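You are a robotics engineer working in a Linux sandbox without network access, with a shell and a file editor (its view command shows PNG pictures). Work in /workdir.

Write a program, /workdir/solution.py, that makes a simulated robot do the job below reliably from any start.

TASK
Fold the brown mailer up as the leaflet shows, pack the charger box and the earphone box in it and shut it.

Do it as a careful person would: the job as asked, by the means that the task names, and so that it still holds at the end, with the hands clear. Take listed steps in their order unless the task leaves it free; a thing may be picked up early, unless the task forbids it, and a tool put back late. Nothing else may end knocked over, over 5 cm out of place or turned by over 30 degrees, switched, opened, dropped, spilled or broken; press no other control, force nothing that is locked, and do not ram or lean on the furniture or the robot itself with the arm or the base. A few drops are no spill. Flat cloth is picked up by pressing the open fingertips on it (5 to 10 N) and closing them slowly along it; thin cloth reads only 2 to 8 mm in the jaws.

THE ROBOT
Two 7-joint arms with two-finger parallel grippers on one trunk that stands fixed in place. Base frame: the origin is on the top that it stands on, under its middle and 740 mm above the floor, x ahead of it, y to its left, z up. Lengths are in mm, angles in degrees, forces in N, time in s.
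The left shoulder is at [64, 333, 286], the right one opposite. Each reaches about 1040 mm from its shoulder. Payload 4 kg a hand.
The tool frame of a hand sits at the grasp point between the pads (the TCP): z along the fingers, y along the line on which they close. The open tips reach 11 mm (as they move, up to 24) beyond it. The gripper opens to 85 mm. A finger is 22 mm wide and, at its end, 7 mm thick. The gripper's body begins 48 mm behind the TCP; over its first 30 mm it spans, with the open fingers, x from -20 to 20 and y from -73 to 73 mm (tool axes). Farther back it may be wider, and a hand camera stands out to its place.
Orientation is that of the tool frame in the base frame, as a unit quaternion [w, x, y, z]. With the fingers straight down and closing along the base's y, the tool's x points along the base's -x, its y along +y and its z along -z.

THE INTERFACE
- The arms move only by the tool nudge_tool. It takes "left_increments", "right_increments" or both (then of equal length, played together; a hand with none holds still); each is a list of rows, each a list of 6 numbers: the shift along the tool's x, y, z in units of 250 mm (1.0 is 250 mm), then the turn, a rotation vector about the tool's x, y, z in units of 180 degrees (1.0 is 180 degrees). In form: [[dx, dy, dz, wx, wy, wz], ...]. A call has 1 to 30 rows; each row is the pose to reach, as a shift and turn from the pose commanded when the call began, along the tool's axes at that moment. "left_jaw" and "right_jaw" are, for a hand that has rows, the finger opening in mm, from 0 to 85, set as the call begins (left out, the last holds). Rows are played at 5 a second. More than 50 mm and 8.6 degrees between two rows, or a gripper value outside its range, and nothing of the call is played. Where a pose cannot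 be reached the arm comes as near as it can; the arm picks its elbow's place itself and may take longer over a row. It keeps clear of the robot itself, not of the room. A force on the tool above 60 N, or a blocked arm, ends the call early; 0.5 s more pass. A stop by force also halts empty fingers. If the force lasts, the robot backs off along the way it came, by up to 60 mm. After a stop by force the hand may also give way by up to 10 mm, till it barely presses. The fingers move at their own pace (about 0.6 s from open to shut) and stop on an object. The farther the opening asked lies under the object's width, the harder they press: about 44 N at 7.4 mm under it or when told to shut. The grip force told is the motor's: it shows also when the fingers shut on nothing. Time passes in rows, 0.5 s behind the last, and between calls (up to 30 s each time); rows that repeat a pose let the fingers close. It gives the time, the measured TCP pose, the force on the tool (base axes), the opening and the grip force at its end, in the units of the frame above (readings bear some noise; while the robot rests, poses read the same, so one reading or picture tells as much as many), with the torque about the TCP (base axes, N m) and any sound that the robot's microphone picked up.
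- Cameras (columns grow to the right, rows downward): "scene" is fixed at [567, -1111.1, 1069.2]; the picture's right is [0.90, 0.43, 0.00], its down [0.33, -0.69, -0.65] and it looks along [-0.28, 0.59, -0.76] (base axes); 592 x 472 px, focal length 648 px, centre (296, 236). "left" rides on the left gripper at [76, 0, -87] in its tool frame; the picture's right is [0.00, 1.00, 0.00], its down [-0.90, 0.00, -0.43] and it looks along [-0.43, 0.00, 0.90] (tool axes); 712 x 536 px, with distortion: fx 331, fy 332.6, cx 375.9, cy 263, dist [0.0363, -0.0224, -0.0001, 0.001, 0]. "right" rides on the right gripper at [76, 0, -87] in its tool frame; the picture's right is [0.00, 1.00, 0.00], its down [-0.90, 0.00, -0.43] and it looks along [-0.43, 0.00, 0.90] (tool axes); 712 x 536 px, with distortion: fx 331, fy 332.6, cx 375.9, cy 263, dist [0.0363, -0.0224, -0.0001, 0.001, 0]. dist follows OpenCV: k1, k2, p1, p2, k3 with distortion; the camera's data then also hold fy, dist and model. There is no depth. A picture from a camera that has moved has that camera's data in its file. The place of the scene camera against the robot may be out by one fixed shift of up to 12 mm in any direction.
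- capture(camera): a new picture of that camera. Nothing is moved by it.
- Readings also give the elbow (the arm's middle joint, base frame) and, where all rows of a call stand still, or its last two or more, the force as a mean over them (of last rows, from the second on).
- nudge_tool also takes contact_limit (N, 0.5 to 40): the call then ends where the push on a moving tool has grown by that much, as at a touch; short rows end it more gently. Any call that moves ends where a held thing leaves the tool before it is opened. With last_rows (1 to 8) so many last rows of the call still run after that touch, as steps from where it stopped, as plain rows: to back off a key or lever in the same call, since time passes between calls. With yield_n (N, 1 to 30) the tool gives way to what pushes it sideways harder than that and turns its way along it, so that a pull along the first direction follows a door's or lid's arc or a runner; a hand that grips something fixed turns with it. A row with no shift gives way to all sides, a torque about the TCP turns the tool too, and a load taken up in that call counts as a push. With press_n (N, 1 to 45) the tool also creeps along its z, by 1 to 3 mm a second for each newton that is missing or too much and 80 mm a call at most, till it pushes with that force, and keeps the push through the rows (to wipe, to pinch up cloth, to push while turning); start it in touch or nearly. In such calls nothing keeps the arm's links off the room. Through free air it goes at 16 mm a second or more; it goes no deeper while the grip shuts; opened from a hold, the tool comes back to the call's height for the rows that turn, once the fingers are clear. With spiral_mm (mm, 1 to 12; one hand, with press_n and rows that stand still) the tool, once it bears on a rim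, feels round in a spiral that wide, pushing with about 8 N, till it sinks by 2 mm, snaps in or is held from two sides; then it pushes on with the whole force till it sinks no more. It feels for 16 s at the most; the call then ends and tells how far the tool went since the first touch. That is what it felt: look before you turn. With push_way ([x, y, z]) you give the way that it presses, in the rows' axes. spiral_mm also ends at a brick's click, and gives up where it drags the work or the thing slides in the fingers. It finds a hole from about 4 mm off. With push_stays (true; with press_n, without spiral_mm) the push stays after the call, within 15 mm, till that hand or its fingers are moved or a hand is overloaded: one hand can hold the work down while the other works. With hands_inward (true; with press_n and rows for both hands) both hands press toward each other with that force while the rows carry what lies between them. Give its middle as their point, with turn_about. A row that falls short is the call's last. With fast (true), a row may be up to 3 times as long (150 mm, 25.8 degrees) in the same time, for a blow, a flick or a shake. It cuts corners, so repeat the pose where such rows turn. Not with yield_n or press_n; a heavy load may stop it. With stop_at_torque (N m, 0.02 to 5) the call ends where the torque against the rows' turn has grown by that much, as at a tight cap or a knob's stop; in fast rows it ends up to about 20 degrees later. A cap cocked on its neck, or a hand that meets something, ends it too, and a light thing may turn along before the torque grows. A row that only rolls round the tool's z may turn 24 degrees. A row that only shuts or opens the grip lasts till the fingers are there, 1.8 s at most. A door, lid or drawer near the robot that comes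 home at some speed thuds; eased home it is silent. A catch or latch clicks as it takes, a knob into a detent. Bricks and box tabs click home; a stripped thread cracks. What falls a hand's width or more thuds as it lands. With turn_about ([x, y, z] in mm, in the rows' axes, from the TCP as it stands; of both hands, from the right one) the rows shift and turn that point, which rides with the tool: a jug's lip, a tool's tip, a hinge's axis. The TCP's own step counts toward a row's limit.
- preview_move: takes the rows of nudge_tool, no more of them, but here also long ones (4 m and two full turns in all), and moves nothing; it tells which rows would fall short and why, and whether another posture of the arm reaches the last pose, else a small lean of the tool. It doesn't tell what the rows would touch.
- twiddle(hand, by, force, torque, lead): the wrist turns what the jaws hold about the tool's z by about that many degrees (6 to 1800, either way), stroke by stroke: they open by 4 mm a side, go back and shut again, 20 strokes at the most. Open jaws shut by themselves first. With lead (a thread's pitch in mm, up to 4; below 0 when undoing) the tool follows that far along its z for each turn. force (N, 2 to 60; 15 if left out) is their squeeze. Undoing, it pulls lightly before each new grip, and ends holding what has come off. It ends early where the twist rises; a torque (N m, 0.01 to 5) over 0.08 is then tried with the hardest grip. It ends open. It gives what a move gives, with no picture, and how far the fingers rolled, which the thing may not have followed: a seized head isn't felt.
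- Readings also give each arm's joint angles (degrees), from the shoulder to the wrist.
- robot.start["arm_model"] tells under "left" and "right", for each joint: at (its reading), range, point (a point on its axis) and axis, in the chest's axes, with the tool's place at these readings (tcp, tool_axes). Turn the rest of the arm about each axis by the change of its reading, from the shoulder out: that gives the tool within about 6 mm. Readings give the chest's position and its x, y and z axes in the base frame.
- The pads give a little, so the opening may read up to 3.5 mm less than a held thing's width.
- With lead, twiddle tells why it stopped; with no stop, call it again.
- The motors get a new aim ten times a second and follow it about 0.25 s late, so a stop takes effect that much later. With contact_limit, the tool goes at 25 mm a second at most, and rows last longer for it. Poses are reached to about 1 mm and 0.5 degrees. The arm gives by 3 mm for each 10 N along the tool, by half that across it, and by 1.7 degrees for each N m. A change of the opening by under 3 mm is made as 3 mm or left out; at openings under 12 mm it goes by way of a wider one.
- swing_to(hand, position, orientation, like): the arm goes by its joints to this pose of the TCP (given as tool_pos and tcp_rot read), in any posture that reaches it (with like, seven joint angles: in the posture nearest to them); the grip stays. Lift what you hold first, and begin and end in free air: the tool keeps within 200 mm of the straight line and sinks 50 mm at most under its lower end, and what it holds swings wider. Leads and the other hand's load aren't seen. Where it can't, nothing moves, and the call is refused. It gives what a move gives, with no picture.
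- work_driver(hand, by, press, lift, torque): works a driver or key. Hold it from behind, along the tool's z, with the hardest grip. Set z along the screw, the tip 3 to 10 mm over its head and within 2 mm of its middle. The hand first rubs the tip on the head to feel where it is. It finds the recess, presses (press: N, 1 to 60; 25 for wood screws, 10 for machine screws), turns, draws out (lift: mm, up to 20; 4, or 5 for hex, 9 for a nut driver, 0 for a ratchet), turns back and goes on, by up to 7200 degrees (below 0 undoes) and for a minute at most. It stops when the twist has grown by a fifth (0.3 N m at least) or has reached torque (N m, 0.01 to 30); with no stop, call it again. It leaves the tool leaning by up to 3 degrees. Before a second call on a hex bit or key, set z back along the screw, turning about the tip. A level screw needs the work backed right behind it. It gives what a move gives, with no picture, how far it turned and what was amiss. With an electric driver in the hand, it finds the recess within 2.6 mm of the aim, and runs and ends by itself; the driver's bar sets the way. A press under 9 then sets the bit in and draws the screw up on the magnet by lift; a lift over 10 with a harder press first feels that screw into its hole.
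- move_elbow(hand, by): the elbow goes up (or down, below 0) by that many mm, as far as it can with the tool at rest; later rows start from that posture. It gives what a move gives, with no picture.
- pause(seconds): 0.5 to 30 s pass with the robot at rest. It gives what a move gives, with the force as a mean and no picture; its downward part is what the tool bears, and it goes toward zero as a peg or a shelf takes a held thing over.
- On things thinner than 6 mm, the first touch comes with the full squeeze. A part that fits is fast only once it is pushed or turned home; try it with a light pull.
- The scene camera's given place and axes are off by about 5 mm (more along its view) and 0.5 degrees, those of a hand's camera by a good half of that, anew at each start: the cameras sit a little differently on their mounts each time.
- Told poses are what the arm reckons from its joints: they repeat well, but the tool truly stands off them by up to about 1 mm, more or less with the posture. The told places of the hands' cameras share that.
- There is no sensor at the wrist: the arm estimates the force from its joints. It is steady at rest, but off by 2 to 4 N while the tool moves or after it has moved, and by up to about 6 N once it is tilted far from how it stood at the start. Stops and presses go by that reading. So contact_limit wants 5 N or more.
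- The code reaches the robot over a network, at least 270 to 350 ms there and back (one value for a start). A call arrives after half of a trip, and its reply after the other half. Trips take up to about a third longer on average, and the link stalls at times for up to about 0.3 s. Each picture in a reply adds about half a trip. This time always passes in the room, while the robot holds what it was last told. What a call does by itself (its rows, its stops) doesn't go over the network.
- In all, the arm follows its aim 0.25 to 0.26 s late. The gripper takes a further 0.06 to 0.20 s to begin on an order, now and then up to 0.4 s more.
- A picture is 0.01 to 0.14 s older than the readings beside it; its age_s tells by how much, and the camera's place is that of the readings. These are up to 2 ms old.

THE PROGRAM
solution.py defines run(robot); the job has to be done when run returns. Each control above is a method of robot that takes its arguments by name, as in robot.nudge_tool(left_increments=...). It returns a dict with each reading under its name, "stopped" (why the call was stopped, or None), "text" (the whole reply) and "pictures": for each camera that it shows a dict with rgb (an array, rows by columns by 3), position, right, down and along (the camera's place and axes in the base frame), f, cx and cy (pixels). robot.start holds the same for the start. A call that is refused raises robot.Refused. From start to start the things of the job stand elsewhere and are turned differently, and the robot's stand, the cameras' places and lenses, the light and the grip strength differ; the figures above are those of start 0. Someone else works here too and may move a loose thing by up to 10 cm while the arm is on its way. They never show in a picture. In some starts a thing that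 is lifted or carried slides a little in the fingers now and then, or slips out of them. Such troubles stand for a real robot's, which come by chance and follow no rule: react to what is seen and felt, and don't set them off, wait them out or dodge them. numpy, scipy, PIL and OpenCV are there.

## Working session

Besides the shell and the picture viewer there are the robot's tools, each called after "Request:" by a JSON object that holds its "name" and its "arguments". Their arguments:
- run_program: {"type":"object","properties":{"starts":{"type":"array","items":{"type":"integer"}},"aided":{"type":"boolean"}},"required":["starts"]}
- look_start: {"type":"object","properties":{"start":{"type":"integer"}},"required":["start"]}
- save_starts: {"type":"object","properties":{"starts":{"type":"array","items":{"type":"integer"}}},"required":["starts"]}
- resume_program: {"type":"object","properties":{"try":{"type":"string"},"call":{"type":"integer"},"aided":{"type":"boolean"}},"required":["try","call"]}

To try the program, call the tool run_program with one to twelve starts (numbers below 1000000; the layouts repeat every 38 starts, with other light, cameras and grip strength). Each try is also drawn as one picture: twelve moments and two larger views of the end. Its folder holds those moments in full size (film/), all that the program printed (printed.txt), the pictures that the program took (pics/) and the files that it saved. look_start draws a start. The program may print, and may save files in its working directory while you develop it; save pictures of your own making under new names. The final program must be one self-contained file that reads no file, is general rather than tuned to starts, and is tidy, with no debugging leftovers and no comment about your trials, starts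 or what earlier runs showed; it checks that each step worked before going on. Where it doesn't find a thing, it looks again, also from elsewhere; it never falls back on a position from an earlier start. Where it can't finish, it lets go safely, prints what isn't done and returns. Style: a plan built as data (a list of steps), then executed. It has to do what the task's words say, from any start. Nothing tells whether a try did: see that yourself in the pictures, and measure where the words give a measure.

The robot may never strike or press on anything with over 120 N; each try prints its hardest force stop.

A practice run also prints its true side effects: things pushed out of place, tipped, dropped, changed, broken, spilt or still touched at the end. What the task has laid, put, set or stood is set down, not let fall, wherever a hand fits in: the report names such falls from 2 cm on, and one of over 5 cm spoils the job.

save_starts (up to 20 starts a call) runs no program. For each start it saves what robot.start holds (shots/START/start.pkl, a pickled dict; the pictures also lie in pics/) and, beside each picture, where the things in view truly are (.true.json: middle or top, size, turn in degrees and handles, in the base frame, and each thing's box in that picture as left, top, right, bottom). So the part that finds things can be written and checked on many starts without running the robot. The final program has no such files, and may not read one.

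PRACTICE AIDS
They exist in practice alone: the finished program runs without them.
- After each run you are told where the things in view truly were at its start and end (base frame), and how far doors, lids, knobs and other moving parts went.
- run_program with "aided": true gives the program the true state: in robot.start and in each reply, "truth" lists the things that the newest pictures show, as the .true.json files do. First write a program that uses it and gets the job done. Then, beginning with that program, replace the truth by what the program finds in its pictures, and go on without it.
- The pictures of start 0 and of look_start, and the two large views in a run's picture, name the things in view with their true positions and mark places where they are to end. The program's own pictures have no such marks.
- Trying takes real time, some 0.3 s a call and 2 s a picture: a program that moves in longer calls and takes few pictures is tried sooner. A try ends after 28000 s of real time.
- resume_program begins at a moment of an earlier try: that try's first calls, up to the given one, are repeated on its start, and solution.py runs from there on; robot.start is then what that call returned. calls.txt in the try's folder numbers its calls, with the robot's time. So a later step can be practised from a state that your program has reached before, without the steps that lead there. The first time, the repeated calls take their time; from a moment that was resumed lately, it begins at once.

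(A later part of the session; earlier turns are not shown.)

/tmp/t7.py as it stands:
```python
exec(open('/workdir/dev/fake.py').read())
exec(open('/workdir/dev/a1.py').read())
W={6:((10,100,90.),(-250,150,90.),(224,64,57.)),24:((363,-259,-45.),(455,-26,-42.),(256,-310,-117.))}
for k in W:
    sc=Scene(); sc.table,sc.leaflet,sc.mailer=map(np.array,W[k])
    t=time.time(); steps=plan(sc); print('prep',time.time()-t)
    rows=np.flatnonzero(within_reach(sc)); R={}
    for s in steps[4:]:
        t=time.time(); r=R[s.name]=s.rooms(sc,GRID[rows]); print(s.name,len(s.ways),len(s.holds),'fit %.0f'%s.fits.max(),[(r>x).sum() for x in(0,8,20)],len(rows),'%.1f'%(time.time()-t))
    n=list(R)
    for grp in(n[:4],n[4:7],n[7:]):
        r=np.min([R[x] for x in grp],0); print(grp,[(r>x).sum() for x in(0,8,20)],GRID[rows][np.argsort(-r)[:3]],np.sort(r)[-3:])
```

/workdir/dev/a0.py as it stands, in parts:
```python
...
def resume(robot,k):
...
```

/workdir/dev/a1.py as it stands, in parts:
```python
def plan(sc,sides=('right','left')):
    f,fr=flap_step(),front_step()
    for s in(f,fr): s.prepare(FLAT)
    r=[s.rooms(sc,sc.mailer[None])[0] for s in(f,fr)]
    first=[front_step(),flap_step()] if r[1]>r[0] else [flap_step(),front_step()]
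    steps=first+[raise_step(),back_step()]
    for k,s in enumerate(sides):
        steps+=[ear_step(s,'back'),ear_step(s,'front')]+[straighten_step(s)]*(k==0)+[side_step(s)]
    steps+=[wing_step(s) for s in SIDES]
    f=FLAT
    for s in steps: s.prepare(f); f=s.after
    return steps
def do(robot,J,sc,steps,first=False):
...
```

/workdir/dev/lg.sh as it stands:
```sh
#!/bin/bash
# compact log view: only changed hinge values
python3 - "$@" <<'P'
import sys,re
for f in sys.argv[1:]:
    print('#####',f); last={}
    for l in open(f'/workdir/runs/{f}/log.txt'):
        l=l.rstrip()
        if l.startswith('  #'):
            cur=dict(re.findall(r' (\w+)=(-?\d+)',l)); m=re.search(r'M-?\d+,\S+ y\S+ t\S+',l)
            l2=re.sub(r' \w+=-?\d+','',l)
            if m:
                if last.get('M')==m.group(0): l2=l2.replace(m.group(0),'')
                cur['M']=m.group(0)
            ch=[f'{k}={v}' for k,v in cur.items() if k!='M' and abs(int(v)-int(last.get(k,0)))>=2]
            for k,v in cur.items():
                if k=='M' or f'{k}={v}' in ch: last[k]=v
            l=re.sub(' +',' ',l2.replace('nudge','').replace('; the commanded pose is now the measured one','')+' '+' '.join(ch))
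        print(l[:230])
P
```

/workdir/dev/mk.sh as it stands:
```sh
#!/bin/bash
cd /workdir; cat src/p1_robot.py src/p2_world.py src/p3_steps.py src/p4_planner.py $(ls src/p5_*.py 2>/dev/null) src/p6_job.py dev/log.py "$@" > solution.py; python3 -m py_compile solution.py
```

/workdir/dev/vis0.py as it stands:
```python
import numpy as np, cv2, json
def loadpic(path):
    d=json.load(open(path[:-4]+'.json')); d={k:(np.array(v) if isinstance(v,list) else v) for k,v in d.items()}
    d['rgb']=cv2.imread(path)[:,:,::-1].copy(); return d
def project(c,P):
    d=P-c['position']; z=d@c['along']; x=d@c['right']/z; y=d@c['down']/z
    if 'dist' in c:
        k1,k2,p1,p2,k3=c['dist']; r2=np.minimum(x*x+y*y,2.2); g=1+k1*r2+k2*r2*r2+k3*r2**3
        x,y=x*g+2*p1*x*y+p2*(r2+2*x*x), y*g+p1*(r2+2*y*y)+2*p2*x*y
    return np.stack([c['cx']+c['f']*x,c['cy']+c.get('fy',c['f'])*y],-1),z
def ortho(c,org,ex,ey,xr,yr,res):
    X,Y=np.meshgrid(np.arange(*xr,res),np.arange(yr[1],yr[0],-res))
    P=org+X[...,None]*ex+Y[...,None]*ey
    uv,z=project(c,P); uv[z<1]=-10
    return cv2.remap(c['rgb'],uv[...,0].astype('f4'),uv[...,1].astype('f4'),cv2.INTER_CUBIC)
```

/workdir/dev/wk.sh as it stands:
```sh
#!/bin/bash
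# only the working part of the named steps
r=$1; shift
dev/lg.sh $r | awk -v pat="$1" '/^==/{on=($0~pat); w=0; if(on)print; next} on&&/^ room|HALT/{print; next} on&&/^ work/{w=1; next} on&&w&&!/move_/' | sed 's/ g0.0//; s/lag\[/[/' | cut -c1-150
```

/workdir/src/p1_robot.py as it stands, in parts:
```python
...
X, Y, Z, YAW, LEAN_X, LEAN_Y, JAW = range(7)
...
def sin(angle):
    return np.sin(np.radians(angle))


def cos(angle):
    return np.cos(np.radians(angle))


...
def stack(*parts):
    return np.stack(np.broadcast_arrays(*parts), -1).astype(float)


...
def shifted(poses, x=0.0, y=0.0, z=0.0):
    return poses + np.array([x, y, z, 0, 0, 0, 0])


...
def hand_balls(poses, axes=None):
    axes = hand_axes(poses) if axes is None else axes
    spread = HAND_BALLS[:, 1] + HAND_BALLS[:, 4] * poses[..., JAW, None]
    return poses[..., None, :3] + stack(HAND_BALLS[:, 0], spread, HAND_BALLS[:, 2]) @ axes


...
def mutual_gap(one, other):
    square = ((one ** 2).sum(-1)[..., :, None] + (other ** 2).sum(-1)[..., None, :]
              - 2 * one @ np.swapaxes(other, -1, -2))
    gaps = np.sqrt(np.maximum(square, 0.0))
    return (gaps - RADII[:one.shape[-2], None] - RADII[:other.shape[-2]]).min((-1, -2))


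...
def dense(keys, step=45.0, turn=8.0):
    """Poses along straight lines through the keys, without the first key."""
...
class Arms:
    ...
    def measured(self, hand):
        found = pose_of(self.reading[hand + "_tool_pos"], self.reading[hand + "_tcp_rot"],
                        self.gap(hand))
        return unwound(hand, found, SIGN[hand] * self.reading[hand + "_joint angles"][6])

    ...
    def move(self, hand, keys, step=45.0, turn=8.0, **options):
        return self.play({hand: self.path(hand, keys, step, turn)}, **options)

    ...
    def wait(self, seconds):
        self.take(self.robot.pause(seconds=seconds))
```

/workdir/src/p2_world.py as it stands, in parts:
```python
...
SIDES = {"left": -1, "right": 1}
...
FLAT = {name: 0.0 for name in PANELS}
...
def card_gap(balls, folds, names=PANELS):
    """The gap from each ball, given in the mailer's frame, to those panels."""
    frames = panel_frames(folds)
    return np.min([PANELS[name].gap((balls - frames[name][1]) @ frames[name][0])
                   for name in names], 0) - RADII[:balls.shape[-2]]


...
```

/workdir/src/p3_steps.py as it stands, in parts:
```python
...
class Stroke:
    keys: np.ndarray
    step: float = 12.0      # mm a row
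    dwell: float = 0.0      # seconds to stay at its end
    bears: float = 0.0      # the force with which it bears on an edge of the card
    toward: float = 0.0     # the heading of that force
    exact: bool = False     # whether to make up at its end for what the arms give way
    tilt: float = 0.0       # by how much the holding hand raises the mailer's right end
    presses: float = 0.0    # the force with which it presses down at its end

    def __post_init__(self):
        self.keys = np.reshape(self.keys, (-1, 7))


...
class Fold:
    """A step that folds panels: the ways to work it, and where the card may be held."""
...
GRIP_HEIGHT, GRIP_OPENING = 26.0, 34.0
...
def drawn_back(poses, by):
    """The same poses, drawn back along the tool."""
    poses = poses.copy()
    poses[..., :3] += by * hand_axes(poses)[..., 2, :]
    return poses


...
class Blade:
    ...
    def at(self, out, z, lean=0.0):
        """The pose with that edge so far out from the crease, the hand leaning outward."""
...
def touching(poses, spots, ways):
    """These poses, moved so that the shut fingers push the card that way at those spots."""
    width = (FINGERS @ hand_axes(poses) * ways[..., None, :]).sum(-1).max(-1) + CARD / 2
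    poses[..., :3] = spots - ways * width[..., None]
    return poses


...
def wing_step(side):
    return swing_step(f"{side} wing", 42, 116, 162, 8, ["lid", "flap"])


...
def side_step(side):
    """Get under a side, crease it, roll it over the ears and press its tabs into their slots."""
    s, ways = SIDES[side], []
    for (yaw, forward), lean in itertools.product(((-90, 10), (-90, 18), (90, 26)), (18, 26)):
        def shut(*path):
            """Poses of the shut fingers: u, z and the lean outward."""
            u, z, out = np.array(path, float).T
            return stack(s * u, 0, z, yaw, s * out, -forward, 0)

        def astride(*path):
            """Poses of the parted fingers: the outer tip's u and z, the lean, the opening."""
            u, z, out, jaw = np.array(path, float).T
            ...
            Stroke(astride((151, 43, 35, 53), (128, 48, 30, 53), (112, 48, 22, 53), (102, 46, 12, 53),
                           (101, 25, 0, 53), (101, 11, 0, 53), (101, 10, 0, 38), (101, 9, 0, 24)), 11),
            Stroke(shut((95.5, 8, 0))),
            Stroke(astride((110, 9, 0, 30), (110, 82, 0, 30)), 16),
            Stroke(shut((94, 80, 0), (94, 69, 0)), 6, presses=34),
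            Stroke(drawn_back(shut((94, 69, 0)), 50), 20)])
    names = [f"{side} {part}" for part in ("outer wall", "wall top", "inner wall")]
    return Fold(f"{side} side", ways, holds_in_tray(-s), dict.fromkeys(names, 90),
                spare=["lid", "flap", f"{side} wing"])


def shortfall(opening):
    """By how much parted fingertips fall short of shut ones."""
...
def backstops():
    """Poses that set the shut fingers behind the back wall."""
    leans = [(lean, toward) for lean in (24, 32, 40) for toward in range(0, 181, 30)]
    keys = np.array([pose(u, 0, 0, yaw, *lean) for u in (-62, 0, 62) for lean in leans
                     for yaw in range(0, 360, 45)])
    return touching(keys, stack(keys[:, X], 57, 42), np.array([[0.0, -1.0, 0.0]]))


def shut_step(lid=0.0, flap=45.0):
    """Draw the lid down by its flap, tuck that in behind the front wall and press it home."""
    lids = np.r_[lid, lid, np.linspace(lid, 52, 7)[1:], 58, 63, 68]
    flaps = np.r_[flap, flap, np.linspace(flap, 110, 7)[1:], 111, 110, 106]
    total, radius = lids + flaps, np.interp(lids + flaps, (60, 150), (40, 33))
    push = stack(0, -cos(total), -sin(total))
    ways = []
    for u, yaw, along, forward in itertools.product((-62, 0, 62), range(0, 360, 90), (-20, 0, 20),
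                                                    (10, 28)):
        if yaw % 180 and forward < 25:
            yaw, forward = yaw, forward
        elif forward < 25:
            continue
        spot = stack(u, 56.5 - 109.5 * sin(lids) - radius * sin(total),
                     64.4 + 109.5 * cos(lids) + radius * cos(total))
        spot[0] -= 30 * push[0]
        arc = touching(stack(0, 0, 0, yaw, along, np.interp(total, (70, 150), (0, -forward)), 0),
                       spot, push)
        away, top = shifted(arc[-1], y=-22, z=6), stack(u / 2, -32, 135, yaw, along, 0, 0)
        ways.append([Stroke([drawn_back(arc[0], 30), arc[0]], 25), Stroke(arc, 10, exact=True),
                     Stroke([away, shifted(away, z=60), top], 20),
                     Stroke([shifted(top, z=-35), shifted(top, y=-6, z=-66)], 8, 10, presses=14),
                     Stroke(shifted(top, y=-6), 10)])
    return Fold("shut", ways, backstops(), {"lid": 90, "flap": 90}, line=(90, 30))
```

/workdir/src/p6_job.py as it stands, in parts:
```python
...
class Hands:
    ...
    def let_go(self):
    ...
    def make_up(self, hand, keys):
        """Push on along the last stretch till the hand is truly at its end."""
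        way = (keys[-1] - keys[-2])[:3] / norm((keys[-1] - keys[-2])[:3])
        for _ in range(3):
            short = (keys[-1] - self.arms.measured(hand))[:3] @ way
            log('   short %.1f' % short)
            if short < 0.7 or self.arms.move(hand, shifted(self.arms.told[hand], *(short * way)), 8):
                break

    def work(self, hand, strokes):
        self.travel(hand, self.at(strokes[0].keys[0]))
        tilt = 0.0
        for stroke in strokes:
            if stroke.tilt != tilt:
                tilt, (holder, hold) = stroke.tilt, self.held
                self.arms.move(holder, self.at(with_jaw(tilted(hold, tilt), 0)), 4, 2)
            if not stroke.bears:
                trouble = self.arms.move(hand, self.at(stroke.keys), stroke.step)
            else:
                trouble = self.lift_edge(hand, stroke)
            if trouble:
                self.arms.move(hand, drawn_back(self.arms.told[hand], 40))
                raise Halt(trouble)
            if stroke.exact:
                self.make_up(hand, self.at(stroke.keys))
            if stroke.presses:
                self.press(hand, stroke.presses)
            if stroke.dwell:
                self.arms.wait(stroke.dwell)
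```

```bash
cd /workdir && python3 - <<'E'
s=open('src/p3_steps.py').read()
i=s.index('def shut_step')
s=s[:i]+'''def shut_step(lid=0.0, flap=45.0):
    """Draw the lid down by its flap, tuck that in behind the front wall and press it home."""
    lids = np.r_[lid, np.linspace(lid, 53, 7), 53, 58, 63, 68]
    flaps = np.r_[flap, np.linspace(flap, 102, 7), 110, 111, 110, 107]
    total, radius = lids + flaps, np.interp(lids + flaps, (60, 150), (40, 33))
    push = stack(0, -cos(total), -sin(total))
    ways = []
    for u, along, (yaw, forward) in itertools.product(
            (-62, 0, 62), (-20, 0, 20), ((90, 10), (90, 24), (-90, 10), (-90, 24), (0, 28), (180, 28))):
        spot = stack(u, 56.5 - 109.5 * sin(lids) - radius * sin(total),
                     64.4 + 109.5 * cos(lids) + radius * cos(total))
        spot[0] -= 30 * push[0]
        arc = touching(stack(0, 0, 0, yaw, along, np.interp(total, (70, 150), (0, -forward)), 0),
                       spot, push)
        away, top = shifted(arc[-1], y=-22, z=6), stack(u / 2, -32, 135, yaw, along, 0, 0)
        ways.append([Stroke([drawn_back(arc[0], 30), arc[0]], 25),
                     Stroke(arc[1:-3], 10, exact=True), Stroke(arc[-4:], 6, onward=True),
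                     Stroke([away, shifted(away, z=60), top], 20),
                     Stroke([shifted(top, z=-35), shifted(top, y=-6, z=-66)], 8, 10, presses=14),
                     Stroke(shifted(top, y=-6), 10)])
    return Fold("shut", ways, backstops(), {"lid": 90, "flap": 90}, line=(90, 30))
'''
s=s.replace('''    tilt: float = 0.0  ''','''    onward: bool = False    # whether it keeps what was made up before it
    tilt: float = 0.0  ''')
open('src/p3_steps.py','w').write(s)
s=open('src/p6_job.py').read()
s=s.replace('''        for _ in range(3):
            short = (keys[-1] - self.arms.measured(hand))[:3] @ way
''','''        holder, hold = self.held
        for _ in range(3):
            given = (self.arms.measured(holder) - self.at(hold)) * (hold[JAW] <= GRIP_OPENING)
            short = (keys[-1] + given - self.arms.measured(hand))[:3] @ way
''')
s=s.replace('''            if not stroke.bears:
                trouble = self.arms.move(hand, self.at(stroke.keys), stroke.step)
''','''            keys = self.at(stroke.keys)
            if stroke.onward:
                keys = shifted(keys, *(self.arms.told[hand] - keys[0])[:3])
            if not stroke.bears:
                trouble = self.arms.move(hand, keys, stroke.step)
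''')
open('src/p6_job.py','w').write(s)
s=open('dev/a1.py').read()
s=s.replace("steps+=[wing_step(s) for s in SIDES]","steps+=[wing_step(s) for s in SIDES]+[shut_step()]")
open('dev/a1.py','w').write(s)
E
sed -i 's/for grp in(n\[:4\],n\[4:7\],n\[7:\])/for grp in(n[:4],n[4:7],n[7:9],n[9:])/' /tmp/t7.py; python3 /tmp/t7.py
```

```text
prep 9.951368570327759
right back ear 23 17 fit 64 [np.int64(360), np.int64(265), np.int64(188)] 3504 5.0
right front ear 13 19 fit 64 [np.int64(927), np.int64(689), np.int64(529)] 3504 4.1
back wall from the right 28 35 fit 85 [np.int64(1517), np.int64(1314), np.int64(1114)] 3504 8.9Traceback (most recent call last):
  File "/tmp/t7.py", line 9, in <module>
    t=time.time(); r=R[s.name]=s.rooms(sc,GRID[rows]); print(s.name,len(s.ways),len(s.holds),'fit %.0f'%s.fits.max(),[(r>x).sum() for x in(0,8,20)],len(rows),'%.1f'%(time.time()-t))
                               ~~~~~~~^^^^^^^^^^^^^^^
  File "<string>", line 65, in rooms
  File "<string>", line 72, in best_ways
  File "<string>", line 15, in in_chunks
  File "<string>", line 47, in best
    return umr_maximum(a, axis, None, out, keepdims, initial, where)
ValueError: zero-size array to reduction operation maximum which has no identity
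```

```bash
cd /workdir && cat > /tmp/t8.py <<'E'
exec(open('/workdir/dev/fake.py').read())
f={**FLAT,'front wall':90,'back wall':90,'flap':45,'left back ear':-15,'left front ear':-15,'right back ear':90,'right front ear':90}
s=side_step('right'); holding=hand_balls(s.holds)
for way in s.ways:
    print(way[0].keys[0])
    for B in(90,80):
        print('  card',B,[round(card_gap(hand_balls(dense(np.r_[st.keys[:1],st.keys],14,8)),{**f,'back wall':B},s.spare).min()) for st in way])
    print('  hold',[round(mutual_gap(hand_balls(st.keys)[:,None],holding).min(0).max()) for st in way])
E
python3 /tmp/t8.py
```

```text
[275.   0.  70. -90.  18. -10.   0.]
  card 90 [107, 80, -23, -23, 45, 6, 13, -9, -10, 18]
  card 80 [117, 94, 11, 12, 68, 32, 36, 16, 16, 35]
  hold [283, 251, 66, 64, 207, 73, 96, 93, 108, 114]
[275.   0.  70. -90.  26. -10.   0.]
  card 90 [118, 90, -23, -23, 45, 6, 13, -9, -10, 18]
  card 80 [127, 102, 11, 12, 68, 32, 36, 16, 16, 35]
  hold [296, 264, 66, 64, 207, 73, 96, 93, 108, 114]
[275.   0.  70. -90.  18. -18.   0.]
  card 90 [114, 89, -8, -8, 47, 17, 31, 0, -1, 29]
  card 80 [126, 104, 29, 29, 70, 46, 54, 34, 34, 56]
  hold [282, 250, 63, 60, 207, 70, 93, 90, 105, 110]
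[275.   0.  70. -90.  26. -18.   0.]
  card 90 [125, 98, -8, -8, 47, 17, 31, 0, -1, 29]
  card 80 [134, 111, 29, 29, 70, 46, 54, 34, 34, 56]
  hold [295, 262, 63, 60, 207, 70, 93, 90, 105, 110]
[275.   0.  70.  90.  18. -26.   0.]
  card 90 [122, 98, -21, -23, 49, -2, 14, -10, -9, 31]
  card 80 [135, 115, 11, 11, 72, 25, 39, 16, 17, 52]
  hold [280, 248, 61, 58, 206, 67, 91, 88, 103, 107]
[275.   0.  70.  90.  26. -26.   0.]
  card 90 [132, 106, -21, -23, 49, -2, 14, -10, -9, 31]
  card 80 [144, 121, 11, 11, 72, 25, 39, 16, 17, 52]
  hold [293, 261, 61, 58, 206, 67, 91, 88, 103, 107]
```

```bash
cd /workdir && python3 - <<'E'
s=open('src/p3_steps.py').read()
s=s.replace("itertools.product(((-90, 10), (-90, 18), (90, 26)), (18, 26))","itertools.product(((-90, 14), (-90, 22), (90, 30)), (18, 26))")
s=s.replace("""            return stack(s * u, 0, z, yaw, s * out, -forward, 0)
""","""            v = np.interp(z, (30, 70), (-6, -26)) * (u < 130)
            return stack(s * u, v, z + 11 * sin(forward) - 2, yaw, s * out, -forward, 0)
""")
s=s.replace('''                spare=["lid", "flap", f"{side} wing"])


def shortfall''','''                spare=["front wall", "lid", "flap", f"{side} wing"])


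def shortfall''')
open('src/p3_steps.py','w').write(s)
E
python3 /tmp/t8.py; python3 /tmp/t7.py
```

```text
[275.   -0.   70.7 -90.   18.  -14.    0. ]
  card 90 [111, 85, 9, 9, 46, 17, 17, 13, 15, 39]
  card 80 [121, 98, 19, 19, 69, 17, 17, 17, 19, 54]
  hold [283, 250, 60, 56, 207, 71, 94, 91, 102, 111]
[275.   -0.   70.7 -90.   26.  -14.    0. ]
  card 90 [122, 94, 9, 9, 46, 17, 17, 13, 15, 39]
  card 80 [131, 107, 19, 19, 69, 17, 17, 17, 19, 54]
  hold [296, 263, 60, 56, 207, 71, 94, 91, 102, 111]
[275.   -0.   72.1 -90.   18.  -22.    0. ]
  card 90 [118, 94, 11, 18, 48, 9, 9, 9, 18, 51]
  card 80 [130, 99, 11, 18, 71, 9, 9, 9, 18, 51]
  hold [281, 249, 59, 56, 207, 69, 93, 90, 102, 110]
[275.   -0.   72.1 -90.   26.  -22.    0. ]
  card 90 [128, 102, 11, 18, 48, 9, 9, 9, 18, 51]
  card 80 [138, 112, 11, 18, 71, 9, 9, 9, 18, 51]
  hold [294, 262, 59, 56, 207, 69, 93, 90, 102, 110]
[275.   -0.   73.5  90.   18.  -30.    0. ]
  card 90 [125, 97, 4, 5, 51, 1, 1, 2, 17, 49]
  card 80 [132, 97, 4, 12, 73, 1, 1, 2, 17, 49]
  hold [280, 248, 60, 57, 207, 68, 92, 89, 102, 112]
[275.   -0.   73.5  90.   26.  -30.    0. ]
  card 90 [135, 110, 4, 5, 51, 1, 1, 2, 17, 49]
  card 80 [144, 110, 4, 12, 73, 1, 1, 2, 17, 49]
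  hold [293, 260, 60, 57, 207, 68, 92, 89, 102, 112]
prep 11.34547758102417
right back ear 23 17 fit 64 [np.int64(360), np.int64(265), np.int64(188)] 3504 5.6
right front ear 13 19 fit 64 [np.int64(927), np.int64(689), np.int64(529)] 3504 4.5
back wall from the right 28 35 fit 85 [np.int64(1517), np.int64(1314), np.int64(1114)] 3504 8.9
right side 4 4 fit 28 [np.int64(465), np.int64(358), np.int64(232)] 3504 1.4
left back ear 23 16 fit 55 [np.int64(371), np.int64(263), np.int64(180)] 3504 5.7
left front ear 12 18 fit 63 [np.int64(956), np.int64(709), np.int64(544)] 3504 4.1
left side 4 2 fit 16 [np.int64(450), np.int64(344), np.int64(219)] 3504 1.5
left wing 12 14 fit 37 [np.int64(621), np.int64(501), np.int64(282)] 3504 3.7
right wing 10 4 fit 18 [np.int64(560), np.int64(426), np.int64(19)] 3504 3.2
shut 54 140 fit 47 [np.int64(1936), np.int64(1704), np.int64(1363)] 3504 19.8
['right back ear', 'right front ear', 'back wall from the right', 'right side'] [np.int64(252), np.int64(185), np.int64(124)] [[280. 280.  30.]
 [240. 400. 105.]
 [280. 240.  30.]] [29.8 30.  30. ]
['left back ear', 'left front ear', 'left side'] [np.int64(259), np.int64(193), np.int64(119)] [[ 280. -280.  150.]
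 [ 280. -240.  150.]
 [ 240. -400.   75.]] [30.  30.  30.2]
['left wing', 'right wing'] [np.int64(142), np.int64(95), np.int64(7)] [[ 240. -400.   90.]
 [ 280. -360.   90.]
 [ 240.  360.  105.]] [20.3 20.3 20.9]
['shut'] [np.int64(1936), np.int64(1704), np.int64(1363)] [[ 240.  520. -180.]
 [ 280.  520. -180.]
 [ 240. -520.    0.]] [32.1 32.1 32.1]
prep 10.137454271316528
right back ear 23 17 fit 64 [np.int64(80), np.int64(67), np.int64(39)] 5352 2.3
right front ear 13 19 fit 64 [np.int64(495), np.int64(427), np.int64(339)] 5352 2.0
back wall from the right 28 35 fit 85 [np.int64(681), np.int64(567), np.int64(398)] 5352 4.0
right side 4 4 fit 28 [np.int64(153), np.int64(137), np.int64(93)] 5352 0.7
left back ear 23 16 fit 55 [np.int64(345), np.int64(307), np.int64(238)] 5352 3.0
left front ear 12 18 fit 63 [np.int64(591), np.int64(494), np.int64(365)] 5352 2.2
left side 4 2 fit 16 [np.int64(335), np.int64(282), np.int64(203)] 5352 0.9
left wing 12 14 fit 37 [np.int64(484), np.int64(420), np.int64(305)] 5352 2.5
right wing 10 4 fit 18 [np.int64(292), np.int64(193), np.int64(41)] 5352 2.2
shut 54 140 fit 47 [np.int64(1431), np.int64(1251), np.int64(980)] 5352 16.5
['right back ear', 'right front ear', 'back wall from the right', 'right side'] [np.int64(64), np.int64(57), np.int64(32)] [[ 360. -280.  -45.]
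 [ 360. -360.  -60.]
 [ 280. -520. -105.]] [28.6 28.6 29. ]
['left back ear', 'left front ear', 'left side'] [np.int64(262), np.int64(226), np.int64(160)] [[ 280. -360.   75.]
 [ 280. -280.  150.]
 [ 320. -320.   75.]] [30.  30.2 30.2]
['left wing', 'right wing'] [np.int64(134), np.int64(66), np.int64(17)] [[ 360. -320.   90.]
 [ 320. -360.   90.]
 [ 280. -360.   90.]] [21.  21.1 21.3]
['shut'] [np.int64(1431), np.int64(1251), np.int64(980)] [[ 320. -480.  -15.]
 [ 440. -440.   60.]
 [ 440. -440.    0.]] [32.1 32.1 32.1]
```

```bash
cd /workdir && sed -i 's/ \* (u < 130)//' src/p3_steps.py && cat dev/lay2.py | head -40; ls shots/6 shots/6/pics; python3 -c "
import json;d=json.load(open('shots/6/pics/000_scene.true.json'));print(json.dumps(d)[:2500])"
```

```text
import sys; sys.path.insert(0,'dev')
from vis0 import *
import pickle,glob
def truth(s):
    o={}
    for f in glob.glob(f'shots/{s}/pics/*.true.json'):
        for t in json.load(open(f))['things']: o[t['name']]=t
    return o
H=[(0,-119),(123,-117),(145,-102),(145,-59),(161,-57),(232,-52),(232,52),(161,57),(145,59),(145,102),(123,117),(87,119),(117,136),(143,171),(143,203),(87,222),(84,285),(0,285)]
OUT=np.array(H+[(-a,b) for a,b in H[::-1]],float)
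def R2(a): a=np.radians(a); return np.array([[np.cos(a),-np.sin(a)],[np.sin(a),np.cos(a)]])
if __name__=='__main__':
  T=[]
  for s in range(38):
    d=pickle.load(open(f'shots/{s}/start.pkl','rb'))
    res=5.5
    im=ortho(d['pictures']['scene'],np.zeros(3),np.array([0,-1.,0]),np.array([1.,0,0]),(-800,800),(-400,800),res)
    im=cv2.convertScaleAbs(im[:,:,::-1],alpha=1.3)
    px=lambda x,y:(int((800-y)/res),int((800-x)/res))
    for x,y in((60,330),(60,-330),(0,0)): cv2.circle(im,px(x,y),8,(0,0,255),1)
    for x in (200,400): cv2.line(im,px(x,30),px(x,-30),(255,0,0))
    t=truth(s)
    for n,col in(('brown mailer',(0,255,255)),('charger box',(255,0,255)),('earphone box',(255,0,255)),('mailer leaflet',(0,255,0))):
        if n not in t: print(s,'no',n); continue
        o=t[n]; P=OUT if n=='brown mailer' else np.array([(-1,-1),(1,-1),(1,1),(-1,1)])*np.array(o['size'][:2])/2
        P=P@R2(o['yaw']).T+o['centre'][:2]
        cv2.polylines(im,[np.array([px(*p) for p in P])],True,col)
    cv2.putText(im,str(s),(3,15),0,.55,(0,255,255),2); T.append(im)
    print(s,*['%s %d,%d,%d'%(n[:4],*t[n]['centre'][:2],t[n]['yaw']) for n in('brown mailer','mailer leaflet','charger box','earphone box') if n in t])
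  T+=[T[0]*0]*4
  cv2.imwrite('/tmp/a.png',np.vstack([np.hstack(T[i*6:i*6+6]) for i in range(7)]))
shots/6:
pics
start.pkl

shots/6/pics:
000_left.json
000_left.png
000_left.true.json
000_right.json
000_right.png
000_right.true.json
000_scene.json
000_scene.png
000_scene.true.json
{"time_s": 0.0, "things": [{"name": "brown mailer", "centre": [224.0, 64.0, 2.0], "size": [196.0, 113.0, 3.0], "yaw": 57.0, "tilt": 0, "foot_top_z": [0.0, 3.0], "box": [250, 266, 363, 321]}, {"name": "charger box", "centre": [18.0, -229.0, 10.0], "size": [98.0, 52.0, 20.0], "yaw": 14.0, "tilt": 0, "foot_top_z": [0.0, 20.0], "box": [103, 303, 149, 343]}, {"name": "brown mailer inside", "top": [221.0, 67.0, 3.0], "size": [152.0, 86.0], "yaw": 57.0}, {"name": "earphone box", "centre": [182.0, 334.0, 9.0], "size": [78.0, 50.0, 18.0], "yaw": 122.0, "tilt": 0, "foot_top_z": [0.0, 18.0], "box": [352, 212, 375, 238]}, {"name": "brown mailer right inner wall", "centre": [332.0, 231.0, 2.0], "handles": [[345.0, 251.0, 2.0]], "moves": "turns", "axis": [0.84, -0.54, 0.0], "pivot": [315.0, 205.0, 2.0], "now": 0.0, "shut_open": [90.0, 0.0], "box": [373, 257, 422, 292]}, {"name": "brown mailer right wall top", "centre": [314.0, 203.0, 2.0], "moves": "turns", "axis": [0.84, -0.54, 0.0], "pivot": [312.0, 200.0, 2.0], "now": 0.0, "shut_open": [90.0, 0.0], "box": [370, 261, 395, 293]}, {"name": "brown mailer right outer wall", "centre": [295.0, 173.0, 2.0], "moves": "turns", "axis": [0.84, -0.54, 0.0], "pivot": [277.0, 147.0, 2.0], "now": -0.0, "shut_open": [90.0, 0.0], "box": [341, 260, 393, 300]}, {"name": "brown mailer front wall", "centre": [297.0, 17.0, 2.0], "moves": "turns", "axis": [-0.54, -0.84, 0.0], "pivot": [271.0, 34.0, 2.0], "now": 0.0, "shut_open": [90.0, 0.0], "box": [267, 299, 375, 342]}, {"name":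 "brown mailer right front ear", "centre": [362.0, 118.0, 2.0], "handles": [[369.0, 136.0, 2.0]], "moves": "turns", "axis": [0.84, -0.54, 0.0], "pivot": [350.0, 96.0, 2.0], "now": -0.0, "shut_open": [90.0, 0.0], "box": [362, 295, 396, 319]}, {"name": "brown mailer right back ear", "centre": [216.0, 212.0, 2.0], "handles": [[230.0, 226.0, 2.0]], "moves": "turns", "axis": [0.84, -0.54, 0.0], "pivot": [201.0, 192.0, 2.0], "now": 0.0, "shut_open": [90.0, 0.0], "box": [330, 249, 361, 266]}, {"name": "brown mailer left front ear", "centre": [231.0, -83.0, 2.0], "handles": [[217.0, -98.0, 2.0]], "moves": "turns", "axis": [-0.84, 0.54, 0.0], "pivot": [247.0, -64.0, 2.0], "now": -0.0, "shut_open": [90.0, 0.0], "box": [241, 321, 276, 344]}, {"name": "brown mailer left outer wall", "centre": [153.0, -45.0, 2.0], "moves": "turns", "axis": [-0.84, 0.54, 0.0], "pivot": [170.0, -18.0, 2.0], "now": -0.0, "shut_open": [90.0, 0.0], "box": [218, 284, 265, 328]}, {"name": "brown mailer
```

```bash
cd /workdir && cat > dev/a2.py <<'E'
def run(robot):
    robot,J,sc,a=resume(robot,6)
    do(robot,J,sc,plan(sc)[4:])
    J.let_go(); robot.capture(camera='scene'); a.wait(3)
E
dev/mk.sh dev/a0.py dev/a1.py dev/a2.py
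```

```text
(no output)
```

Request:
{"name": "resume_program", "arguments": {"try": "028_start6", "call": 91, "aided": true}}

```text
start 6: the program ran to its end; ended at 449 s after 89 calls; force stops 0; side effects: ml box front is still touched; picture: runs/035_start6/film.png
truly, at the start (base frame, mm): brown mailer middle [224.0, 64.0, 2.0], turned 57.0 degrees; charger box middle [18.0, -229.0, 10.0], turned 14.0 degrees; brown mailer inside top [221.0, 67.0, 3.0], turned 57.0 degrees; earphone box middle [182.0, 334.0, 9.0], turned 122.0 degrees; brown mailer right inner wall middle [332.0, 231.0, 2.0], turned to 0.0 degrees (shut 90.0, open 0.0); brown mailer right wall top middle [314.0, 203.0, 2.0], turned to 0.0 degrees (shut 90.0, open 0.0); brown mailer right outer wall middle [295.0, 173.0, 2.0], turned to -0.0 degrees (shut 90.0, open 0.0); brown mailer front wall middle [297.0, 17.0, 2.0], turned to 0.0 degrees (shut 90.0, open 0.0); brown mailer right front ear middle [362.0, 118.0, 2.0], turned to -0.0 degrees (shut 90.0, open 0.0); brown mailer right back ear middle [216.0, 212.0, 2.0], turned to 0.0 degrees (shut 90.0, open 0.0); brown mailer left front ear middle [231.0, -83.0, 2.0], turned to -0.0 degrees (shut 90.0, open 0.0); brown mailer left outer wall middle [153.0, -45.0, 2.0], turned to -0.0 degrees (shut 90.0, open 0.0); brown mailer right lid wing middle [137.0, 252.0, 2.0], turned to 0.0 degrees (shut 90.0, open 0.0); brown mailer left wall top middle [134.0, -74.0, 2.0], turned to 0.0 degrees (shut 90.0, open 0.0); brown mailer back wall middle [150.0, 112.0, 2.0], turned to -0.0 degrees (shut 90.0, open 0.0); brown mailer left inner wall middle [115.0, -103.0, 2.0], turned to 0.0 degrees (shut 90.0, open 0.0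)
truly, at the end (base frame, mm): brown mailer middle [319.0, -223.0, 43.0], turned 60.0 degrees; charger box middle [16.0, -289.0, 10.0], turned -44.0 degrees; earphone box middle [182.0, 334.0, 9.0], turned 122.0 degrees; brown mailer front wall middle [338.0, -233.0, 108.0], turned to 81.1 degrees (shut 90.0, open 0.0); brown mailer tuck flap middle [115.0, -108.0, 41.0], turned to 32.2 degrees (shut 90.0, open 0.0); brown mailer right front ear middle [369.0, -140.0, 91.0], turned to 86.7 degrees (shut 90.0, open 0.0); brown mailer lid middle [181.0, -146.0, 18.0], turned to -2.0 degrees (shut 90.0, open 0.0); brown mailer right inner wall middle [331.0, -99.0, 91.0], turned to 59.5 degrees (shut 90.0, open 0.0); brown mailer right outer wall middle [362.0, -111.0, 58.0], turned to 50.0 degrees (shut 90.0, open 0.0); brown mailer left front ear middle [284.0, -339.0, 113.0], turned to -11.8 degrees (shut 90.0, open 0.0); brown mailer right wall top middle [356.0, -84.0, 77.0], turned to 38.3 degrees (shut 90.0, open 0.0); brown mailer back wall middle [256.0, -189.0, 8.0], turned to 52.5 degrees (shut 90.0, open 0.0); brown mailer right back ear middle [309.0, -106.0, 30.0], turned to 82.9 degrees (shut 90.0, open 0.0); brown mailer right lid wing middle [236.0, -50.0, 16.0], turned to 1.3 degrees (shut 90.0, open 0.0); brown mailer left lid wing middle [127.0, -242.0, 21.0], turned to 0.3 degrees (shut 90.0, open 0.0); brown mailer left outer wall middle [254.0, -336.0, 47.0], turned to 0.5 degrees (shut 90.0, open 0.0)
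truly, parts that move: brown mailer right inner wall turns from 90 (shut) to 0 (open) degrees: 0 at the start, 0 to 113.4 on the way, 59.5 at the end; brown mailer right wall top turns from 90 (shut) to 0 (open) degrees: 0 at the start, -0.7 to 69.3 on the way, 38.3 at the end; brown mailer right outer wall turns from 90 (shut) to 0 (open) degrees: -0 at the start, -0 to 90.4 on the way, 50 at the end; brown mailer front wall turns from 90 (shut) to 0 (open) degrees: 0 at the start, 0 to 92.6 on the way, 81.1 at the end; brown mailer right front ear turns from 90 (shut) to 0 (open) degrees: -0 at the start, -11.9 to 153.8 on the way, 86.7 at the end; brown mailer right back ear turns from 90 (shut) to 0 (open) degrees: 0 at the start, -13.3 to 147.3 on the way, 82.9 at the end; brown mailer left front ear turns from 90 (shut) to 0 (open) degrees: -0 at the start, -11.9 to -0 on the way, -11.8 at the end; brown mailer left outer wall turns from 90 (shut) to 0 (open) degrees: -0 at the start, -0.1 to 4.9 on the way, 0.5 at the end
HALT left back ear the right hand didn't get hold of the mailer
```

```bash
cd /workdir && dev/wk.sh 035_start6 .
```

```text
== right back ear
 room 26.9 right hold [-52.  -56.5  26.  180.  -12.   -0.   34. ] way [138.  108.4  16.  -25.   38.    0.    0. ]
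 #22 323s R10 l[1 1 -1] r[0 -1 -1] [ 0.3 -0.6 1.4] 
 #23 325s R4 l[2 1 -1] r[0 -1 -1] 
 #24 329s R19 l[2 2 -1] r[1 -3 0] M241,-77,2 y-15 t0 [-0.1 1.4 -0.4] B=77 Rbe=147
 #25 332s pause l[0 2 -1] r[1 -3 0] M240,-78,2 y-15 t0 
 #26 336s R13 l[0 1 -1] r[0 -1 -2] M241,-78,2 y-15 t0 Rbe=83
== right front ear
 room 42.8 right hold [-52.  -56.5  26.  180.  -12.   -0.   34. ] way [ 138. -109.   27.  315.   18.    0.    0.]
 #31 339s R4 l[0 1 -2] r[0 0 0] [-0.1 1.1 -1.1] 
 #32 341s R4 l[0 2 -1] r[0 0 0] 
 #33 345s R18 l[0 1 -2] r[1 0 -2] M241,-79,2 y-15 t0 Rfe=153
 #34 348s pause l[0 1 -2] r[1 0 -1] 
 #35 351s R9 l[0 1 -2] r[0 0 0] M241,-78,2 y-15 t0 Rfe=86
== back wall from the right
 room 44.3 right hold [-52.  -56.5  26.  180.  -12.   -0.   34. ] way [118.   47.5 128.    0.    0.    0.    0. ]
 #40 356s R10 l[0 2 -2] r[0 -1 0] [-0.3 -0.3 1.5] 
 #41 357s R3 l[0 2 -2] r[0 -1 0] 
 #42 359s R6 l[-1 1 -1] r[1 0 1] M241,-79,3 y-16 t2 B=92 F=91 Lid=6 Rw=4
 #43 361s pause l[-1 1 -1] r[1 0 0] 
 #44 363s R5 l[0 2 -1] r[0 -1 0] M241,-78,2 y-15 t0 B=87 F=89 Lid=1 Rw=1
== right side
 room 15.4 right hold [-52.  -56.5  26.  180.  -24.   -0.   34. ] way [229.   -6.    7.7 -90.   18.  -14.    0. ]
 #54 376s R12 l[0 1 0] r[0 0 0] M241,-78,2 y-15 t0 B=83
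 #55 378s R4 l[0 0 0] r[0 -1 -1] [0.6 0.4 1.4] 
 #56 379s L4 g2.9 l[1 1 -2] r[0 -1 -1] M239,-78,15 y-15 t6 [ 0.8 0.9 -1.3] Lo=4
 #57 381s R6 l[0 1 -2] r[2 0 -2] M238,-79,15 y-15 t6 Ro=3
 #58 384s L4 g2.9 l[-3 1 0] r[1 0 -2] M240,-78,2 y-15 t0 Ri=6 Ro=11 Rt=6
 #59 390s R29 l[0 0 1] r[-1 -2 1] M241,-77,2 y-15 t0 [1.4 0.7 0.5] Rbe=89 Rfe=89 Ri=78 Ro=90 Rt=69
 #60 394s pause l[0 0 1] r[-1 -1 1] Ro=87
 #61 397s R11 l[0 1 2] r[0 -1 0] Rbe=83 Rfe=86 Ri=42 Ro=43 Rt=37
 #62 399s R1 g53.7 l[0 1 1] r[0 0 -1] 
 #63 404s R19 g53.9 l[-1 0 1] r[3 -2 4] M238,-79,2 y-15 t0 Rbe=90 Rfe=90 Ri=77 Ro=90 Rt=61
 #64 405s R1 g36.3 l[0 0 1] r[2 -1 -1] M239,-78,2 y-15 t0 Ri=94
 #65 407s R1 g22.9 l[0 0 1] r[0 0 0] M240,-78,2 y-15 t0 Ri=102 Rt=64
 #66 408s R1 g9.2 l[1 2 0] r[0 -1 1] M241,-78,2 y-15 t0 Ri=113 Rt=66
 #67 411s R6 g29.9 l[1 2 1] r[0 0 0] M240,-77,2 y-15 t0 B=81 Rbe=83 Rfe=87 Ri=64 Ro=58 Rt=40
 #68 412s R3 l[0 1 1] r[0 -1 5] M240,-78,2 y-15 t0 Ri=72 Ro=50 Rt=44
 #69 413s R3 l[0 1 0] r[0 0 27] [-2.7 -0.7 -8.7] Rbe=81 Ri=76 Rt=41
 #70 415s R2 l[0 0 0] r[0 0 36] [ -4.2 -1.3 -12.9] Ri=79 Rt=39
 #71 416s R4 l[2 2 4] r[0 -2 -1] Rbe=83 Ri=60
== left back ear
 room -99.0 left hold [  0.  -56.5  26.    0.   12.    0.   34. ] way [-138.  105.   16.  180.  -38.    0.    0.]
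HALT the right hand didn't get hold of the mailer
```

```bash
cd /workdir && dev/lg.sh 035_start6 | sed -n '/== left back ear/,$p' | cut -c1-200; grep -n "#5[4-9] \|#6[0-9] " runs/035_start6/log.txt | grep -o "#[0-9]* \| B=[0-9]*" | tr -d '\n'
```

```text
== left back ear
 drag right [  0.  -56.5  26.    0.   24.    0.   34. ] [ 280. -240.   90.]
 #74 419s L1 g34.1 l[2 2 -1] r[0 -2 -1] M240,-77,2 y-15 t0 F=87
 #75 421s L6 g34.1 l[1 2 -3] r[0 -2 -1] 
 #76 425s R13 g34.1 l[1 2 -3] r[0 -1 0] 
 #77 426s R5 g34.1 l[1 2 -3] r[0 -1 0] 
 #78 428s R1 g2.9 l[1 2 -3] r[0 -1 0] M240,-78,2 y-15 t0 F=90
 #79 432s R18 g11.7 l[-2 1 -1] r[-3 8 10] M283,-216,4 y68 t2 lag[ 1.2 -5.7 -3.8] B=36 F=92 Lid=-2 T=32
 room -99.0 left hold [  0.  -56.5  26.    0.   12.    0.   34. ] way [-138.  105.   16.  180.  -38.    0.    0.]
 #81 434s R1 g34.1 l[-2 1 -1] r[0 0 0] M282,-216,14 y68 t11 B=46 F=87 Ri=62
 #82 436s R8 g34.1 l[-2 1 -1] r[-1 -2 0] M319,-215,41 y67 t41 B=51 F=81 Ri=59
 #83 438s R2 g34.1 l[-2 1 -1] r[0 0 0] M320,-219,43 y66 t44 
 #84 440s R5 g34.1 l[-2 1 -1] r[0 -2 0] M300,-219,17 y65 t16 B=46 F=87 Lbe=-3
 #85 441s R1 g23.5 l[-2 1 -1] r[3 -5 10] M299,-219,19 y65 t18 lag[-1.6 0.1 -4.3] B=48 F=90 Lo=1
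HALT the right hand didn't get hold of the mailer
 #86 442s R1 g34.3 l[-2 1 -1] r[-1 -1 0] M298,-218,19 y65 t18 lag[-2. 0.1 -3.9] F=85
 #87 444s R6 g34.3 l[-2 1 -1] r[0 -1 -1] M319,-223,43 y60 t45 B=52 F=81
#54  B=83#55  B=83#56  B=83#57  B=82#58  B=82#59  B=82#60  B=82#61  B=82#62  B=82#63  B=82#64  B=82#65  B=82#66  B=82#67  B=81#68  B=81#69  B=82
```

View /workdir/runs/035_start6/film.png

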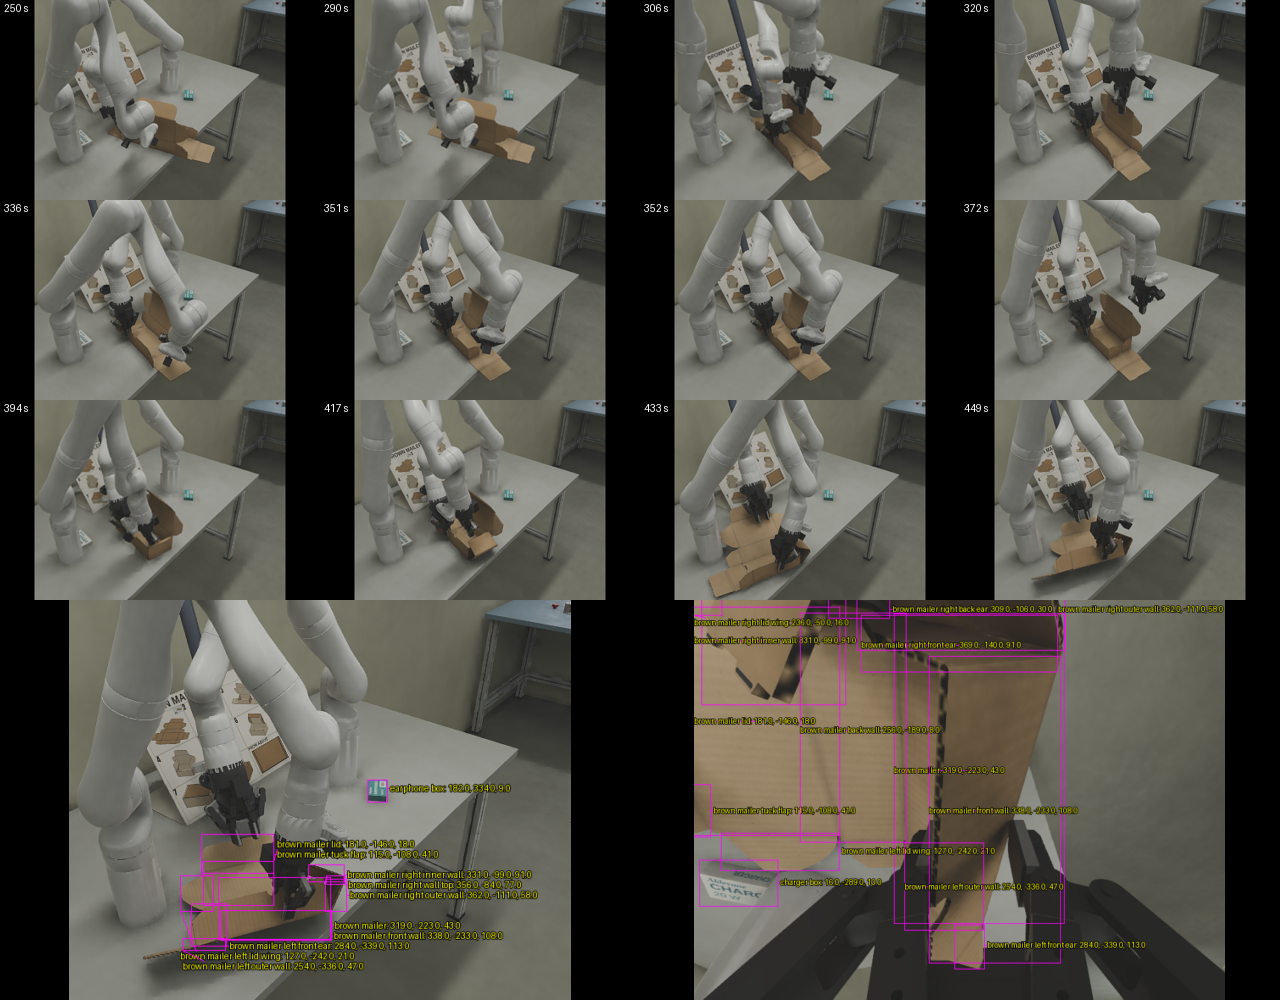

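```bash
cd /workdir && dev/wk.sh 028_start6 'side' | head -40; dev/wk.sh 029_start6 'side' | head -40
```

```text
== right side
 room 28.7 left hold [-52.  -56.5  26.  180.  -24.   -0.   34. ] way [251.    0.    0.5   0.    0.  -12.    0. ]
 #166 406s L5 l[0 0 -1] r[0 -1 0] 
 #168 409s L3 l[0 2 0] r[0 -1 0] 
 #169 411s L6 l[0 4 3] r[0 0 0] M278,318,2 y90 t0 
 #170 416s L20 l[0 6 1] r[1 -5 0] M279,316,2 y90 t0 [-0.2 -3. -0. ] Ri=14 Ro=7 Rt=18
   edge beyond -3.0 [0.2 3.  0. ]
 #171 417s L3 l[0 0 0] r[0 -1 0] M278,319,2 y90 t0 [0.1 2.4 0.4] Rt=3
 #172 420s L8 l[-1 4 0] r[0 -3 0] M279,318,2 y90 t0 
 #173 427s L30 l[0 2 0] r[0 -1 0] M278,318,2 y90 t0 Rt=24
 #174 429s L8 l[-1 0 1] r[0 -1 0] 
 #175 430s pause l[-1 0 1] r[0 -1 0] M279,318,2 y90 t0 
 #176 432s L5 l[0 1 0] r[0 -1 0] M278,318,2 y90 t0 
== left side
 room 28.2 right hold [ 52.  -56.5  26.    0.   24.    0.   34. ] way [-251.    0.   -0.  180.   -0.   -8.    0.]
 #186 445s R8 l[1 3 -2] r[0 0 1] 
 #187 447s R3 l[1 3 -2] r[0 -2 0] 
 #188 449s R6 l[1 3 -2] r[0 -2 0] 
 #189 454s R20 l[2 8 -1] r[0 -5 0] M280,321,2 y90 t0 Li=14 Lo=4 Lt=24
   edge beyond -0.4 [-0.6 -0.4 -0.3]
 #190 455s R3 l[2 3 -2] r[0 -1 0] M279,318,2 y90 t0 [ 0.3 -2.9 -0.8] Lt=6
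 #191 457s R8 l[1 4 -2] r[-1 -4 -1] M279,319,2 y90 t0 
 #192 464s R30 l[1 3 -2] r[1 1 8] M279,318,2 y90 t0 Lbe=98 Li=34 Lo=75 Lt=70
 #193 467s R8 l[3 2 -1] r[0 -1 3] M278,311,2 y91 t0 stopped in row 8 (right hand): the arm was blocked B=82 Lbe=118 Li=67 Lo=86 Lt=42
 #194 468s R1 l[3 2 -1] r[0 -1 0] M277,311,2 y91 t0 [-0. 1.4 3. ] Lbe=86 Li=45 Lo=44
HALT stopped in row 8 (right hand): the arm was blocked; the commanded pose is now the measured one
== right side
 room 41.9 left hold [-52.  -56.5  26.  180.  -36.   -0.   34. ] way [229.   0.   7. -90.  18. -10.   0.]
 #49 374s L7 l[-1 0 0] r[0 -2 2] 
 #50 376s L4 l[-1 1 1] r[0 -2 2] [-0.2 -1.2 0.9] 
 #51 377s R4 g2.9 l[0 1 1] r[0 0 2] M235,-326,21 y75 t10 Lid=4 Lo=7
 #52 379s L6 l[0 1 -1] r[1 0 3] 
 #53 381s R4 g2.9 l[0 2 -1] r[0 -2 4] M235,-326,8 y75 t4 Lo=3 Ri=3 Ro=5 Rt=4
 #54 383s L8 l[0 4 -1] r[0 -3 3] M234,-327,10 y75 t4 [-0.8 -0.7 1.7] B=66 F=91 Lbe=-11 Rbe=38 Ri=14 Ro=19 Rt=46
 #55 385s L1 g43.6 l[0 3 -1] r[0 -2 2] M235,-327,9 y75 t4 [-0.3 -0.7 1.9] Ri=11 Rt=73
 #56 390s L21 g86.5 l[-6 -3 12] r[4 -1 -5] M237,-328,2 y74 t0 [ 4.2 8.3 -9.8] Lid=6 Rbe=123 Ri=8 Ro=75 Rt=92
 #57 391s L1 g87.1 l[-7 -2 12] r[4 -1 -5] [ 4.2 7.8 -9.7] 
 #58 393s pause l[-7 -1 12] r[4 -1 -5] 
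 #59 400s L1 g73.9 l[0 3 7] r[2 -3 -6] M236,-328,2 y74 t0 [ 5. 14.2 -23.5] B=69 Lid=4 Rbe=129 Ri=4 Ro=79 Rt=95
 #60 402s L5 g38.5 l[-1 5 0] r[0 0 -1] M235,-327,4 y75 t1 stopped in row 5 (left hand): the held thing left the tool F=89 Lo=1 Rbe=77 Ro=63 Rt=80
 #61 403s L1 g36.1 l[-1 1 0] r[0 0 0] M234,-327,4 y75 t1 Rbe=75 Ri=1 Ro=45 Rt=60
HALT stopped in row 5 (left hand): the held thing left the tool; the commanded pose is now the measured one
```

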